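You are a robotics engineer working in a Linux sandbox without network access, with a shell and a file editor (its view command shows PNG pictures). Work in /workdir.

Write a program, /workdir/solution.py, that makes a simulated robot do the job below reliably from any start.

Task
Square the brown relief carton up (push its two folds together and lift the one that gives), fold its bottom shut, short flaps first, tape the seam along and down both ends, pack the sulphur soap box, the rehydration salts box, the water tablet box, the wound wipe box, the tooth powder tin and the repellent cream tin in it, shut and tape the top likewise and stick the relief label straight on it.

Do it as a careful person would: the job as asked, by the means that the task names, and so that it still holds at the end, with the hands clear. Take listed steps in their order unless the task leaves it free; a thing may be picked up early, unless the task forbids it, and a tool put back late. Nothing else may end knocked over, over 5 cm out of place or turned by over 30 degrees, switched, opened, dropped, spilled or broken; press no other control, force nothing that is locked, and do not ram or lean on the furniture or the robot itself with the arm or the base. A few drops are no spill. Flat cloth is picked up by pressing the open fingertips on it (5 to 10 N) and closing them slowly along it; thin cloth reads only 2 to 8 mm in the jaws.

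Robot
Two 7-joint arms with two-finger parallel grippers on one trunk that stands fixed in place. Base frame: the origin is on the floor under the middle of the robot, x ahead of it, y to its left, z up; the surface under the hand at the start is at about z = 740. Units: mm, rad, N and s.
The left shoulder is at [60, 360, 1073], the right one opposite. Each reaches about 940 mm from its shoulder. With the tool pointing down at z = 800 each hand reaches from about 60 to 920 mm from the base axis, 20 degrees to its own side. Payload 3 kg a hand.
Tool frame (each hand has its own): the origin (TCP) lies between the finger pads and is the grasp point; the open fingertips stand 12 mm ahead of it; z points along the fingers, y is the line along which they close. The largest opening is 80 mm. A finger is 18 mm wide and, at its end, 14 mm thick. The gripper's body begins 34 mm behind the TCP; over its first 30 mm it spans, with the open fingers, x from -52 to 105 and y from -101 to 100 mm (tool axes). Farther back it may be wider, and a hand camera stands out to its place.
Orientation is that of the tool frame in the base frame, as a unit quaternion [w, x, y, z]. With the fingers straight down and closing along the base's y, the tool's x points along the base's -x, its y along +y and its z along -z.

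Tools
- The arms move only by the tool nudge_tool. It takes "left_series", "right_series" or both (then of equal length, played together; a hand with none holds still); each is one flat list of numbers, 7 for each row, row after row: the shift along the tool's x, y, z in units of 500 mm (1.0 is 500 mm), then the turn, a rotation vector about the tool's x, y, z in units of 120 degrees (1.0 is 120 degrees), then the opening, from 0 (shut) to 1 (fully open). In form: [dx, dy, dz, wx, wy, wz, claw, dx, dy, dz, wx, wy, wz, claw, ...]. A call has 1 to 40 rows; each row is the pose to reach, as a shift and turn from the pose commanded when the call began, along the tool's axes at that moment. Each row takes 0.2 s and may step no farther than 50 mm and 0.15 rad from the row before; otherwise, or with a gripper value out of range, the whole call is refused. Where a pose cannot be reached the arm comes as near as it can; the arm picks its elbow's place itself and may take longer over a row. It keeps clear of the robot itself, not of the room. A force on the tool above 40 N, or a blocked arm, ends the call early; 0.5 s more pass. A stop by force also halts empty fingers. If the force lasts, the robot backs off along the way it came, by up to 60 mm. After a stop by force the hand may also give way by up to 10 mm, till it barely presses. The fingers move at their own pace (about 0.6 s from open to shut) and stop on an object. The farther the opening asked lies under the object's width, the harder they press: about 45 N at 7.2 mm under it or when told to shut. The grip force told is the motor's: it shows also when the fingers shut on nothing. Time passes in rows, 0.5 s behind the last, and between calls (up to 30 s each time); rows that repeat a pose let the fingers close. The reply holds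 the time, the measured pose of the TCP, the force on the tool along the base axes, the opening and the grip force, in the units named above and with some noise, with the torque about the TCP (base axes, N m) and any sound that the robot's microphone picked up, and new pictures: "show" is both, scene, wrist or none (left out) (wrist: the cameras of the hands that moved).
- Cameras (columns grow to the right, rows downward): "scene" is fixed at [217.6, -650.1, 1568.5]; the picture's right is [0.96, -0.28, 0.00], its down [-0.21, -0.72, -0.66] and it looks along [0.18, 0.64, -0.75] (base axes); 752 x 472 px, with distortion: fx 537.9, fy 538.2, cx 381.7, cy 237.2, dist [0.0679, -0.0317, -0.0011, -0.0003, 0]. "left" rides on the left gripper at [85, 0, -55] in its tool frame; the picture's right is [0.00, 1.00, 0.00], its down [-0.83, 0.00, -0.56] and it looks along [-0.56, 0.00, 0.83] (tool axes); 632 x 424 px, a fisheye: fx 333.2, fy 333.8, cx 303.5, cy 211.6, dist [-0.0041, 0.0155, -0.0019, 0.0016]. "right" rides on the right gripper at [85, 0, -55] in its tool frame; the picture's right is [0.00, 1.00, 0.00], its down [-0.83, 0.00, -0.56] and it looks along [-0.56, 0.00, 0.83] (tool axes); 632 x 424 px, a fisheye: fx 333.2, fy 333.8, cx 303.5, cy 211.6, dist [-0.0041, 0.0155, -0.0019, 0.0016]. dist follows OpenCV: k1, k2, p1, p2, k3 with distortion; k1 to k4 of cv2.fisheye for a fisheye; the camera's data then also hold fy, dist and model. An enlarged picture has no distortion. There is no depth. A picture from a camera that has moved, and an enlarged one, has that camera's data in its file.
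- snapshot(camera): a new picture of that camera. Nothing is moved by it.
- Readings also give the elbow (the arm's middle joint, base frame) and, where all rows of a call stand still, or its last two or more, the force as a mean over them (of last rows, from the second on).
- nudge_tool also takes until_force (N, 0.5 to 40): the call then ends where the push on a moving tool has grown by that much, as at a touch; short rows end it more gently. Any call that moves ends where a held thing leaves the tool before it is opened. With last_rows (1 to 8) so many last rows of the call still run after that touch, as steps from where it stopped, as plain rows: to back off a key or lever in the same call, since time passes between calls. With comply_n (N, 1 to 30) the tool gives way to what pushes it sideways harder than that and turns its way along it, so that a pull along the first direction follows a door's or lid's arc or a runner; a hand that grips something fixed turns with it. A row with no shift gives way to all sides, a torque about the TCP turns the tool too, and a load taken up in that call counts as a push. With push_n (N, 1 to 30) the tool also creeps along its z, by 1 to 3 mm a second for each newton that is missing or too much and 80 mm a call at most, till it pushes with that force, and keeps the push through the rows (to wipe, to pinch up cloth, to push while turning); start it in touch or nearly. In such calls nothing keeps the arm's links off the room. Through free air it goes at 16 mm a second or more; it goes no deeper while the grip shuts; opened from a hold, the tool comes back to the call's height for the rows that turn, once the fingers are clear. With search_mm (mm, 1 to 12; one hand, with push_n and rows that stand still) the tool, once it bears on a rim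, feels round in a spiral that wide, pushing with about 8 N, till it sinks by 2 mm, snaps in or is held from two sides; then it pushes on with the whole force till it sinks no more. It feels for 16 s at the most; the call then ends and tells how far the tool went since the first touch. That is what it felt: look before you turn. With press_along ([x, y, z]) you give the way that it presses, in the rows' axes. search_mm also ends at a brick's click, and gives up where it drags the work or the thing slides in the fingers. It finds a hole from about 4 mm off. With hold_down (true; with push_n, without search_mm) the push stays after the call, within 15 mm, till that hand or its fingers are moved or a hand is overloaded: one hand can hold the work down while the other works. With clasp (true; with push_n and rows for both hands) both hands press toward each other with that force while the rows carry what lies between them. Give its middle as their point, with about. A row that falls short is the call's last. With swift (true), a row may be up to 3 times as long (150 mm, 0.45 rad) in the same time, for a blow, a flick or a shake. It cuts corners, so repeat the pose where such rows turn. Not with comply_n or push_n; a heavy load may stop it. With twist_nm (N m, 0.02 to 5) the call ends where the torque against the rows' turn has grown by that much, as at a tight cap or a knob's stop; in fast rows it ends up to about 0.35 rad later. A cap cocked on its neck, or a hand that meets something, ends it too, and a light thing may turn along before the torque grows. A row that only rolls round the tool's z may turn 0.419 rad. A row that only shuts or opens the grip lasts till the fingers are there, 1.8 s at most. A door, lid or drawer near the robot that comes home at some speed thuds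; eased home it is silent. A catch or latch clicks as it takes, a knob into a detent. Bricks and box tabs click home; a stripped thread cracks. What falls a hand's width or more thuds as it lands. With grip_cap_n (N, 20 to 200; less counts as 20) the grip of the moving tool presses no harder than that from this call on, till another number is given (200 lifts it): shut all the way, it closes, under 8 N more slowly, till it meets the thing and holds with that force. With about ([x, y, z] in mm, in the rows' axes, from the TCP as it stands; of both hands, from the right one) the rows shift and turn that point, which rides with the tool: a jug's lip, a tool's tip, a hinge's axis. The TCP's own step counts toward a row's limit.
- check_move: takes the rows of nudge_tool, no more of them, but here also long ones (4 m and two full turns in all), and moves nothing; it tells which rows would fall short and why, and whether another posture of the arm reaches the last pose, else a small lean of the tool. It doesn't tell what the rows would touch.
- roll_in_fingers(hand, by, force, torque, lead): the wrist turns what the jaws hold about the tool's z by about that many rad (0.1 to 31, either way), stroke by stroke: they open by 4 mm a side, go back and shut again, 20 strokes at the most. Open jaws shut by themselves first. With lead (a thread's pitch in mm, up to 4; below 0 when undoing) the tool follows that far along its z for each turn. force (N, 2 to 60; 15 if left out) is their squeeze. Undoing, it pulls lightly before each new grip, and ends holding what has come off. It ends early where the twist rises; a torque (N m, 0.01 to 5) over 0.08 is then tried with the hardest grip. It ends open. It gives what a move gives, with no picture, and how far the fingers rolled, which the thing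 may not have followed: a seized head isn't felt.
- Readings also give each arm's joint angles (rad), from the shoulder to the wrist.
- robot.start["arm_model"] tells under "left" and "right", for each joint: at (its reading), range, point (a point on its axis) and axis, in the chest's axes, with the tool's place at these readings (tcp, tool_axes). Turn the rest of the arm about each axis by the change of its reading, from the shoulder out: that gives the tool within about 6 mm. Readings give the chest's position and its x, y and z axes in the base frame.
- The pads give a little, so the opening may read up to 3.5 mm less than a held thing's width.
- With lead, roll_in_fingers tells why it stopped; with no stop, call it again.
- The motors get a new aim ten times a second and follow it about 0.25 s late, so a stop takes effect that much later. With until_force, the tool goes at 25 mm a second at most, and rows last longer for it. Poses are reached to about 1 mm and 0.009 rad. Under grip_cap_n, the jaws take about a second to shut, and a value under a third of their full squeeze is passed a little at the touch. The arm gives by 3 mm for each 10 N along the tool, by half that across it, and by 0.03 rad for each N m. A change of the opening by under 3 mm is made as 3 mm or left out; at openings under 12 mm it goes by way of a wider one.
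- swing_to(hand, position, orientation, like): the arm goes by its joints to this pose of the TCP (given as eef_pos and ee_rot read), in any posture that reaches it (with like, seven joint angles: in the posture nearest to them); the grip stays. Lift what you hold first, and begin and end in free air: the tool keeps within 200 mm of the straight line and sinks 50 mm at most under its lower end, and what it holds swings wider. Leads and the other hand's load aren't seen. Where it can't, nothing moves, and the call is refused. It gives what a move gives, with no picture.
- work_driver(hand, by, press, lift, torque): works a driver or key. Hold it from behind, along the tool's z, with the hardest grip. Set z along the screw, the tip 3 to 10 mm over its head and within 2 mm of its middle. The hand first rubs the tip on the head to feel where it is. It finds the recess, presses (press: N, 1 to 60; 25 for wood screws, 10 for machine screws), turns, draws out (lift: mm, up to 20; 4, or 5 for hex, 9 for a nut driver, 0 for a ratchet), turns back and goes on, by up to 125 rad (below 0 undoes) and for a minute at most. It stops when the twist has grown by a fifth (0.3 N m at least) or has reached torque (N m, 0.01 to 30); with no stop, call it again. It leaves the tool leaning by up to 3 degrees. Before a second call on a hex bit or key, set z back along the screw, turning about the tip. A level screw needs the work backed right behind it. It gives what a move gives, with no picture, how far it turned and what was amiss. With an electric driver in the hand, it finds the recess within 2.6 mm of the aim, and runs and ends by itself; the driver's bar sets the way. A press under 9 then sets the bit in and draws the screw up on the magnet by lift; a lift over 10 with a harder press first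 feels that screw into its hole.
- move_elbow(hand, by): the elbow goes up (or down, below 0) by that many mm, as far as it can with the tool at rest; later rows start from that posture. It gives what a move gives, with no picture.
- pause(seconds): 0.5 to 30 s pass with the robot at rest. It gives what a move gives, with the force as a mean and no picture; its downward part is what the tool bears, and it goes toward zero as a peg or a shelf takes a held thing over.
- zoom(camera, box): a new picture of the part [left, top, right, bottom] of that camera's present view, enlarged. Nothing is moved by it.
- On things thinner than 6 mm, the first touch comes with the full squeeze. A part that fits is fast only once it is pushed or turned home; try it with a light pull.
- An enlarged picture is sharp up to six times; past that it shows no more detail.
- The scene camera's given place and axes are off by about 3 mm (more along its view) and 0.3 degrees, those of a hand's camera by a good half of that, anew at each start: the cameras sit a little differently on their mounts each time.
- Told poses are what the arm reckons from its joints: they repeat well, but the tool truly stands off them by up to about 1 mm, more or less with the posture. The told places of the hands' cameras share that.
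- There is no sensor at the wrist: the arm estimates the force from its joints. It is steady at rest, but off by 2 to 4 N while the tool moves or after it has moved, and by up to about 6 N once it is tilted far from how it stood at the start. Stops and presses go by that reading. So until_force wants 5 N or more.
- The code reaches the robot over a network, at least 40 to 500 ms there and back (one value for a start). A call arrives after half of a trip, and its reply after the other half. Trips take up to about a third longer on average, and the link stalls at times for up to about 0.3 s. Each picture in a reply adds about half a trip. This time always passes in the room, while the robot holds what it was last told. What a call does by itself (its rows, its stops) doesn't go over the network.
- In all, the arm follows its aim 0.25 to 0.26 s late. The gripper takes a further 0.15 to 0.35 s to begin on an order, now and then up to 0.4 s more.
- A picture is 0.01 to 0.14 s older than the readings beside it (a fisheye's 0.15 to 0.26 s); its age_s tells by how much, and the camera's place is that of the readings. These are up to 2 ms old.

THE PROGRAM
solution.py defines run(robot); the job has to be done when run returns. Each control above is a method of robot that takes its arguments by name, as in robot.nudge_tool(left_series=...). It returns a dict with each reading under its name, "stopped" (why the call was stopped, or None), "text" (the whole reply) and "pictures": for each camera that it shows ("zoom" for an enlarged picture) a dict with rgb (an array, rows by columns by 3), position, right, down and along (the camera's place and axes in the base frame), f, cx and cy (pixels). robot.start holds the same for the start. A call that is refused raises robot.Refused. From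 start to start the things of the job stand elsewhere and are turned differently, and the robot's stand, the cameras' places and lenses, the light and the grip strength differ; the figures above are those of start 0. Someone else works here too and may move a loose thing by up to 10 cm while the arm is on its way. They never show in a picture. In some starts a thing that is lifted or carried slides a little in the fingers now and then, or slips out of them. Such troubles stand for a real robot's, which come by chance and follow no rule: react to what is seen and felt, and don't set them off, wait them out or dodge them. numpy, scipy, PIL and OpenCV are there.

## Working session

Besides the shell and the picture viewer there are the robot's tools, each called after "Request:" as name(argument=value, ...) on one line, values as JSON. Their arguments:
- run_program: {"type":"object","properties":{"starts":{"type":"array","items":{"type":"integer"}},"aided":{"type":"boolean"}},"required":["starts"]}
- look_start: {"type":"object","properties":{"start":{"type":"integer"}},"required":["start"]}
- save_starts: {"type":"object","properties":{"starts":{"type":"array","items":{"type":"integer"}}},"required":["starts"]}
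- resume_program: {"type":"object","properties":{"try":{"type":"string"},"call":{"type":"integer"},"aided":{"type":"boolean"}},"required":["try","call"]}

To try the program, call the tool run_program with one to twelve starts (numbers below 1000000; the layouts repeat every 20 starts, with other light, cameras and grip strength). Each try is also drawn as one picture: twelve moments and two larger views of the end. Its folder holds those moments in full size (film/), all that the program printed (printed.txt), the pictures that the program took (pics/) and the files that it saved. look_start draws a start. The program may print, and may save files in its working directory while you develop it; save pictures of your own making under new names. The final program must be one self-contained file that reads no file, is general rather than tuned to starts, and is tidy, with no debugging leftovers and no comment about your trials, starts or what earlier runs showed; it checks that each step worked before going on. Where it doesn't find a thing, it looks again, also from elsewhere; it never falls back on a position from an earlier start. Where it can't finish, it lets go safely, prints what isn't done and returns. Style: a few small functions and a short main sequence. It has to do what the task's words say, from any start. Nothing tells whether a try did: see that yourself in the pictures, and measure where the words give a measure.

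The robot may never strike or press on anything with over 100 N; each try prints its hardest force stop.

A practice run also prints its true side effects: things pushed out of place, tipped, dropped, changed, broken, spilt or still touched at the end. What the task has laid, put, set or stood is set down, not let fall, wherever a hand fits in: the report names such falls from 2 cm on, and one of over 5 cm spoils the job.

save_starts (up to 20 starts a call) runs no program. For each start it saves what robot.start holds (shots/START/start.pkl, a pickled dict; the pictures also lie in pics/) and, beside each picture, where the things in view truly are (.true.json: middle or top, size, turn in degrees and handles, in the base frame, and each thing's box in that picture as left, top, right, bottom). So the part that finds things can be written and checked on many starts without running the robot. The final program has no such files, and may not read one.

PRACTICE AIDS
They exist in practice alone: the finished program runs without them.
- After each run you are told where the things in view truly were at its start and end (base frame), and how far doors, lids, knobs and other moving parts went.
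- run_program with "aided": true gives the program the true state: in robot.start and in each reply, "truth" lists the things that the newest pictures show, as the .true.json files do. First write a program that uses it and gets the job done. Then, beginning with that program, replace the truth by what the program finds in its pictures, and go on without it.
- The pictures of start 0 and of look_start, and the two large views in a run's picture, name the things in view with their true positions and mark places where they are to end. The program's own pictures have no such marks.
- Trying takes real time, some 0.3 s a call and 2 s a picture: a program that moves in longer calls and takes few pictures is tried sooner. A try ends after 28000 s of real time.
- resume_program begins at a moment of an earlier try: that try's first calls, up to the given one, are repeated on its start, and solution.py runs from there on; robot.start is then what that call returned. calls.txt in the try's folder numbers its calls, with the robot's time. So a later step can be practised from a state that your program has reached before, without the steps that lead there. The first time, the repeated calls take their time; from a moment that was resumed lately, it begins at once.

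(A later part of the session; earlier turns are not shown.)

View /workdir/v/m1.png

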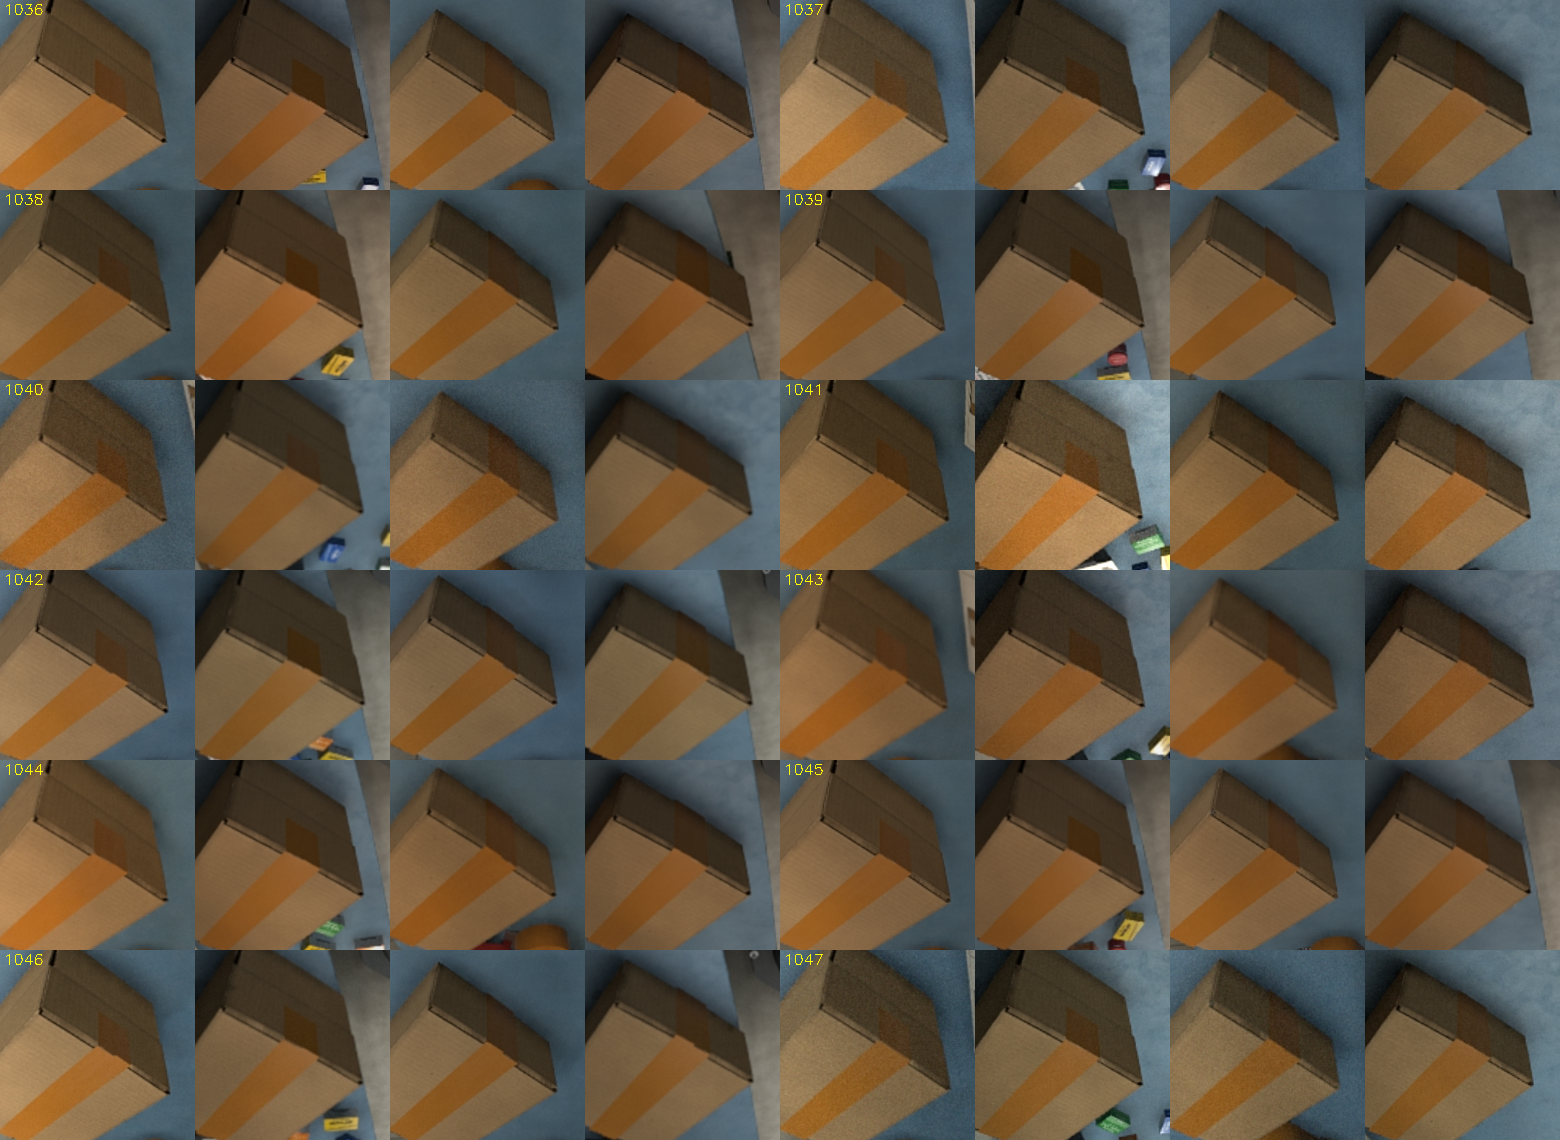

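View /workdir/v/m3.png

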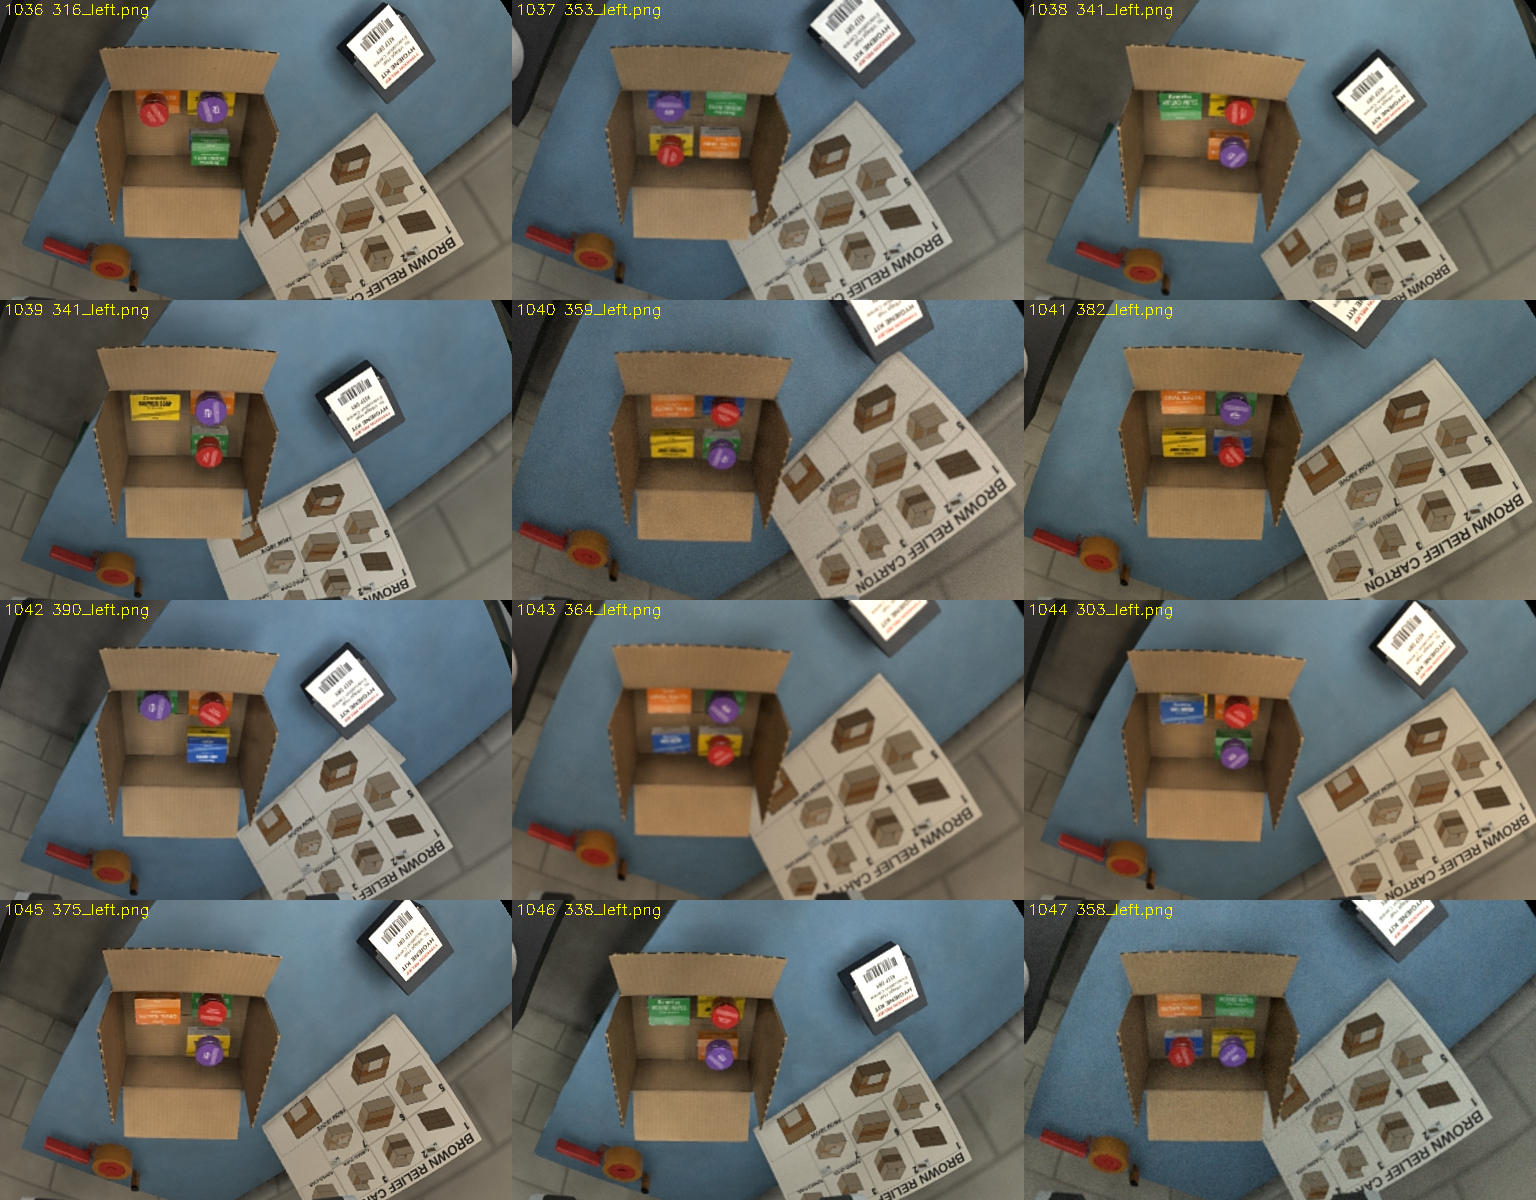

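View /workdir/v/m2.png

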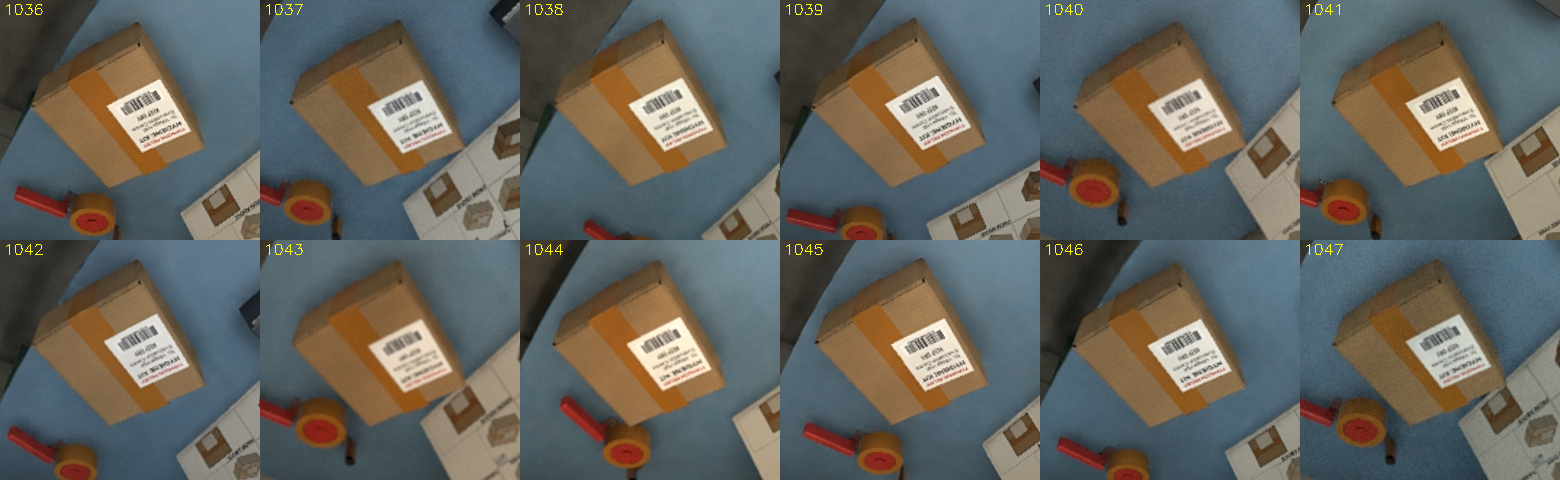

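```bash
cd /workdir && cmp solution.py final_187.py && echo same && wc -l solution.py && ls -d */ | head -50 && ls -d */187* 2>/dev/null | head -20; cat chk3.py; cat mont.py
```

```text
same
1615 solution.py
__pycache__/
p/
p_bak1/
p_bak10/
p_bak11/
p_bak12/
p_bak2/
p_bak3/
p_bak4/
p_bak5/
p_bak6/
p_bak7/
p_bak8/
p_bak9/
p_old/
pics/
runs/
shots/
src/
start0/
v/
runs/187_start1036
runs/187_start1037
runs/187_start1038
runs/187_start1039
runs/187_start1040
runs/187_start1041
runs/187_start1042
runs/187_start1043
runs/187_start1044
runs/187_start1045
runs/187_start1046
runs/187_start1047
import sys,glob,json,cv2,numpy as np
run=sys.argv[1]; ims=[]
for d in sorted(glob.glob(f'runs/{run}_start*')):
    fs=sorted(glob.glob(d+'/pics/*_[lr]*t.png')); pick=None
    for f in fs[::-1]:
        if f.replace('left','right') in fs and f.replace('right','left') in fs: continue
        h,s,v=cv2.split(cv2.cvtColor(cv2.GaussianBlur(cv2.imread(f),(0,0),1.5)[:300,120:500],cv2.COLOR_BGR2HSV))
        if ((h>45)&(h<75)&(s>70)&(v>35)).sum()>150 and ((h>125)&(h<155)&(s>70)&(v>30)).sum()>100: pick=f; break
    pick=[g for g in fs[fs.index(pick)+1:] if g.endswith('left.png') and g.replace('left','right') in fs][0]
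    im=cv2.imread(pick)[:300,120:632]; im=np.uint8(np.clip(im*(115/np.median(im.max(2))),0,255)); cv2.putText(im,d[-4:]+' '+pick.split('/')[-1],(3,14),0,.5,(0,255,255),1); ims.append(im)
cv2.imwrite('v/m3.png',np.vstack([np.hstack(ims[i:i+3]) for i in range(0,len(ims),3)]))
import sys,numpy as np
from PIL import Image,ImageDraw
def mont(files,out,cols=2,w=None):
    ims=[Image.open(f).convert('RGB') for f in files]
    if w: ims=[i.resize((w,int(i.height*w/i.width)),Image.LANCZOS) for i in ims]
    W=max(i.width for i in ims);H=max(i.height for i in ims)
    rows=(len(ims)+cols-1)//cols
    M=Image.new('RGB',(W*cols,H*rows))
    for k,(i,f) in enumerate(zip(ims,files)):
        d=ImageDraw.Draw(i); d.text((3,3),f.split('/')[-1],fill=(255,255,0))
        M.paste(i,(k%cols*W,k//cols*H))
    M.save(out)
if __name__=='__main__':
    import os
    if os.path.exists('/workdir/v/m.png'): os.remove('/workdir/v/m.png')
    a=sys.argv[1:]; cols=int(a[0]); w=int(a[1]); mont(a[2:],'/workdir/v/m.png',cols,w or None)
```

```bash
cd /workdir && ls runs/187_start1041 runs/187_start1041/film; cat runs/187_start1041/printed.txt; ls runs/187_start1041/pics/*.png | sed 's#.*/##' | tr '\n' ' '; echo; for s in 1036 1038 1039 1045 1046; do echo == $s; ls runs/187_start$s; done
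```

```text
runs/187_start1041:
calls.txt
film
film.png
pics
printed.txt
solution.py

runs/187_start1041/film:
00_0s.png
01_37s.png
02_60s.png
03_124s.png
04_162s.png
05_283s.png
06_361s.png
07_497s.png
08_628s.png
09_877s.png
10_1028s.png
11_1184s.png
Trying again: the tape does not lie as it should
The work with the tape gun was broken off: it slid in the fingers
Trying again: the tape does not lie as it should
000_left.png 000_right.png 000_scene.png 004_left.png 004_right.png 008_left.png 008_right.png 011_left.png 011_right.png 016_right.png 020_right.png 025_right.png 041_right.png 046_right.png 055_right.png 073_left.png 073_right.png 075_left.png 075_right.png 090_left.png 090_right.png 097_left.png 097_right.png 106_left.png 106_right.png 114_left.png 114_right.png 125_right.png 128_right.png 132_right.png 136_right.png 141_right.png 144_right.png 154_right.png 158_right.png 162_right.png 166_left.png 166_right.png 180_left.png 180_right.png 191_right.png 193_right.png 197_right.png 201_right.png 206_right.png 209_right.png 212_right.png 242_left.png 242_right.png 246_right.png 260_left.png 260_right.png 269_left.png 269_right.png 276_left.png 276_right.png 283_left.png 294_left.png 301_right.png 312_right.png 319_left.png 329_left.png 334_left.png 344_left.png 351_right.png 362_right.png 369_left.png 380_left.png 382_left.png 382_right.png 403_left.png 403_right.png 413_right.png 415_right.png 419_right.png 424_right.png 428_right.png 431_right.png 441_left.png 441_right.png 455_left.png 455_right.png 465_right.png 467_right.png 471_right.png 475_right.png 479_right.png 482_right.png 486_right.png 514_left.png 514_right.png 518_right.png 527_left.png 527_right.png 531_left.png 540_left.png 560_left.png 560_right.png 
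== 1036
calls.txt
film
film.png
pics
printed.txt
solution.py
== 1038
calls.txt
film
film.png
pics
printed.txt
solution.py
== 1039
calls.txt
film
film.png
pics
printed.txt
solution.py
== 1045
calls.txt
film
film.png
pics
printed.txt
solution.py
== 1046
calls.txt
film
film.png
pics
printed.txt
solution.py
```

```bash
cd /workdir && for s in 1036 1037 1038 1039 1040 1041 1042 1043 1044 1045 1046 1047; do echo == $s; cat runs/187_start$s/printed.txt | head -20; wc -l runs/187_start$s/calls.txt; done; head -5 runs/187_start1036/calls.txt; grep -n "def " p/*.py | grep -i -E "pack|good|stow|place|plan"
```

```text
== 1036
394 runs/187_start1036/calls.txt
== 1037
433 runs/187_start1037/calls.txt
== 1038
416 runs/187_start1038/calls.txt
== 1039
416 runs/187_start1039/calls.txt
== 1040
433 runs/187_start1040/calls.txt
== 1041
Trying again: the tape does not lie as it should
The work with the tape gun was broken off: it slid in the fingers
Trying again: the tape does not lie as it should
509 runs/187_start1041/calls.txt
== 1042
463 runs/187_start1042/calls.txt
== 1043
437 runs/187_start1043/calls.txt
== 1044
384 runs/187_start1044/calls.txt
== 1045
447 runs/187_start1045/calls.txt
== 1046
416 runs/187_start1046/calls.txt
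== 1047
430 runs/187_start1047/calls.txt
1 5.9 s nudge_tool
2 8.7 s nudge_tool
3 9.5 s nudge_tool
4 13.7 s nudge_tool
5 16.2 s nudge_tool
p/b_cam.py:117:def block(place, x, y, z):
p/b_cam.py:121:def disc(place, radius, z):
p/b_cam.py:131:def plan(pics, z=0):
p/c_things.py:19:def flat_shape(place):
p/c_things.py:24:def tube_shape(place, corner):
p/c_things.py:32:    def shape(place, shear, *flaps):
p/c_things.py:42:def gun_shape(place):
p/c_things.py:61:def good_shape(size, base=0):
p/c_things.py:63:    def shape(place, z=base):
p/c_things.py:76:def near(place, radius):
p/c_things.py:143:def seek_good(pics, z, colour, allowed):
p/c_things.py:147:def find_good(pics, allowed, colour, size, z=0):
p/c_things.py:165:def survey(arms, hand, place):
p/c_things.py:173:def search(arms, hand, place, find, *what):
p/c_things.py:236:def open_carton(place):
p/c_things.py:290:    def choose_places(self, pics):
p/d_carton.py:30:def squeeze(arms, place):
p/f_pack.py:7:def rest(arms, hand):
p/f_pack.py:11:def hand_for(place):
p/f_pack.py:15:def grasps(size, plain):
p/f_pack.py:28:def ease(hand, pose, blocks):
p/f_pack.py:38:def best_grasp(place, size, blocks, plain, failed=()):
p/f_pack.py:40:    def worth(pose):
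p/f_pack.py:46:def choose_grasp(place, size, blocks, failed):
p/f_pack.py:52:def take_over(arms, hand):
p/f_pack.py:60:def relocate(arms, bench, name, *places):
p/f_pack.py:72:def grab(arms, bench, name, obstacles):
p/f_pack.py:102:def put_down(arms, hand, pose, above):
p/f_pack.py:110:def free_place(bench, name, hand, grasp, blocks):
p/f_pack.py:112:    def worth(to):
p/f_pack.py:125:def set_aside(arms, bench, name, hand, grasp, obstacles):
p/f_pack.py:132:def recover(arms, bench, name, hand):
p/f_pack.py:139:def in_the_way(bench, name):
p/f_pack.py:145:def make_room(arms, bench):
p/f_pack.py:156:def rests_on(corner, size, packed):
p/f_pack.py:162:def stow(arms, bench, name, hand):
p/f_pack.py:178:def next_good(bench, obstacles):
p/f_pack.py:184:def pack(arms, bench):
```

```bash
cd /workdir && R=runs/187_start1041/pics && python3 mont.py 4 480 $R/166_left.png $R/166_right.png $R/180_left.png $R/180_right.png $R/242_left.png $R/242_right.png $R/441_left.png $R/441_right.png $R/455_left.png $R/455_right.png $R/514_left.png $R/514_right.png $R/560_left.png $R/560_right.png && cp v/m.png v/m1041.png; sed -n 150,215p p/f_pack.py; sed -n 275,320p p/c_things.py
```

```text
            try:
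                set_aside(arms, bench, name, hand, grasp, bench.taken())
            except Slipped:
                recover(arms, bench, name, hand)


def rests_on(corner, size, packed):
    """The height above the bench at which a thing and the fingers come to rest in the carton."""
    points = block(corner, np.linspace(-0.5, 0.5, 5) * size[0], np.linspace(-0.5, 0.5, 5) * (size[1] + 30), (0,))
    return max([FLOOR] + [place.z + h for place, (l, w, h) in packed if room(points, [(place, (l, w, 999))]) < 0])


def stow(arms, bench, name, hand):
    """Sets the held thing down where it will lie lowest, in one of the three corners that the arm has room for."""
    box, size = bench.box, bench.goods[name][1]
    _, width, height = size
    z, row, column = min((rests_on(box.moved(45 * row, 45 * column), size, bench.packed), row, column)
                         for row, column in ((-1, SIDE[hand]), (1, -1), (1, 1)))
    lean = np.interp(z + height, (32, 36, 38, 40, 64), (16, 15, 10, 8, 3))
    at = vec(row * 45, column * (45 - (height - DEPTH) * sin(lean)), FLOOR + height - DEPTH + width / 2 * sin(lean))
    R = rot(X, column * lean) @ down(0 if row > 0 else -180)
    put_down(arms, hand, box.tips(at, R, width + 10), z - FLOOR + 30)
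    corner = box.moved(45 * row, 45 * column)
    bench.goods[name] = Place(*corner.o[:2], box.yaw, z), size
    if not find_good(arms.look(hand), near(corner, 50), GOODS[name][0], size, z):
        relocate(arms, bench, name)


def next_good(bench, obstacles):
    """The boxes come before the tins, and among them the one with the most room."""
    return max([name for name in bench.goods if "box" in name] or bench.goods,
               key=lambda name: best_grasp(*bench.goods[name], bench.blocks(name) + obstacles, True)[0])


def pack(arms, bench):
    for _ in range(24):
        if not bench.goods:
            return find_box(arms, bench, SPLAYED)
        obstacles = open_carton(bench.box)
        name = next_good(bench, obstacles)
        hand, grasp, plain = grab(arms, bench, name, obstacles)
        try:
            if plain:
                stow(arms, bench, name, hand)
            else:
                set_aside(arms, bench, name, hand, grasp, obstacles)
        except Slipped:
            recover(arms, bench, name, hand)
            find_box(arms, bench, SPLAYED)
        if room(bench.goods[name][0].o[None], [(bench.box, (2 * LONG, 2 * WIDE, RIM))]) < 0:
            bench.packed.append(bench.goods.pop(name))
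    raise Trouble("the goods could not all be packed")
        self.gun = find_gun(right, beside(-900, -300)) or search(arms, "right", self.flat.moved(0, -420), find_gun)
        self.label = find_label(left, beside(115, 450)) or search(arms, "left", self.flat.moved(90, 200), find_label)
        self.feeder = [(self.label.moved(28), (120, 118, 76)), (self.label, (110, 91, 76))]
        self.goods = {name: find_good(left, lambda p: beside(115, 900)(p) & ~near(self.label, 70)(p), *look)
                      or search(arms, "left", self.label.moved(-60, 150), find_good, *look)
                      for name, look in GOODS.items()}

    def blocks(self, but=None):
        return self.feeder + [good for name, good in self.goods.items() if name != but]

    def taken(self):
        """The room that the carton takes, flat, while it is opened and standing."""
        return [(place.moved(0, -95), (290, 480, 30)) for place in (self.flat, self.opening)] + [
            *open_carton(self.spot), (Place(*self.spot.o[:2], 0), (300, 300, 30))]

    def choose_places(self, pics):
        self.opening = Place(max(self.front + 115, 390), self.label.o[1] - 170, 0)
        while room(np.vstack([hand_points(self.opening.tips((0, 133, 1), down(-90), 45)),
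                              block(self.opening, (-141, 141), (110,), (0,))]), self.blocks()) < 15:
            self.opening = self.opening.moved(0, -5)
        leaflet = np.vstack([v.points[cv2.erode(np.uint8(v.seen & (v.sat < 0.2) & (v.val > 70)), np.ones((4, 4))) > 0]
                             for v in plan(pics)] + [vec(999, self.label.o[1] - 170, 0)])
        x, y, _ = leaflet.T
        self.back = x[(x > self.front + 330) & (abs(y - self.label.o[1] + 170) < 60)].min()
        self.spot = max((Place(self.front + dx, self.label.o[1] - dy, SEAM)
                         for dx in range(110, 290, 10) for dy in range(150, 380, 10)), key=self.worth)
        self.park = Place(self.front + 200, max(min(self.opening.o[1] - 510, self.spot.o[1] - 480), self.right + 75), 0)

    def worth(self, box):
        """How well a place suits the work on the standing carton."""
        feeder = np.vstack([block(p, (-l / 2, l / 2), (-w / 2, w / 2), (0,)) for p, (l, w, _) in self.feeder])
        tail = box(-380, 0, 0)
        margins = (770 - reach("left", box.o), reach("right", box.o) - 380, 705 - reach("right", box(106, -207, 0)),
                   reach("right", tail) - 100, reach("right", tail - vec(53, 53, 0)) - 95, tail[0] - 90,
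                   room(feeder, [(box, (250, 390, 99)), (box.moved(190), (140, 110, 99))]),
                   room(hand_points(gun_grip(self.gun, 0, 60)), [(box, (2 * LONG, 2 * WIDE, RIM))]),
                   self.back - 195 - box.o[0], box.o[0] - self.front - 120, box.o[1] - self.right - 555)
        goods = room(np.array([place.o for place, _ in self.goods.values()]), [(box, (226, 366, 99))])
        return 3 * min(*margins, 0) + min(*margins, 30) + min(goods, 70) / 2
```

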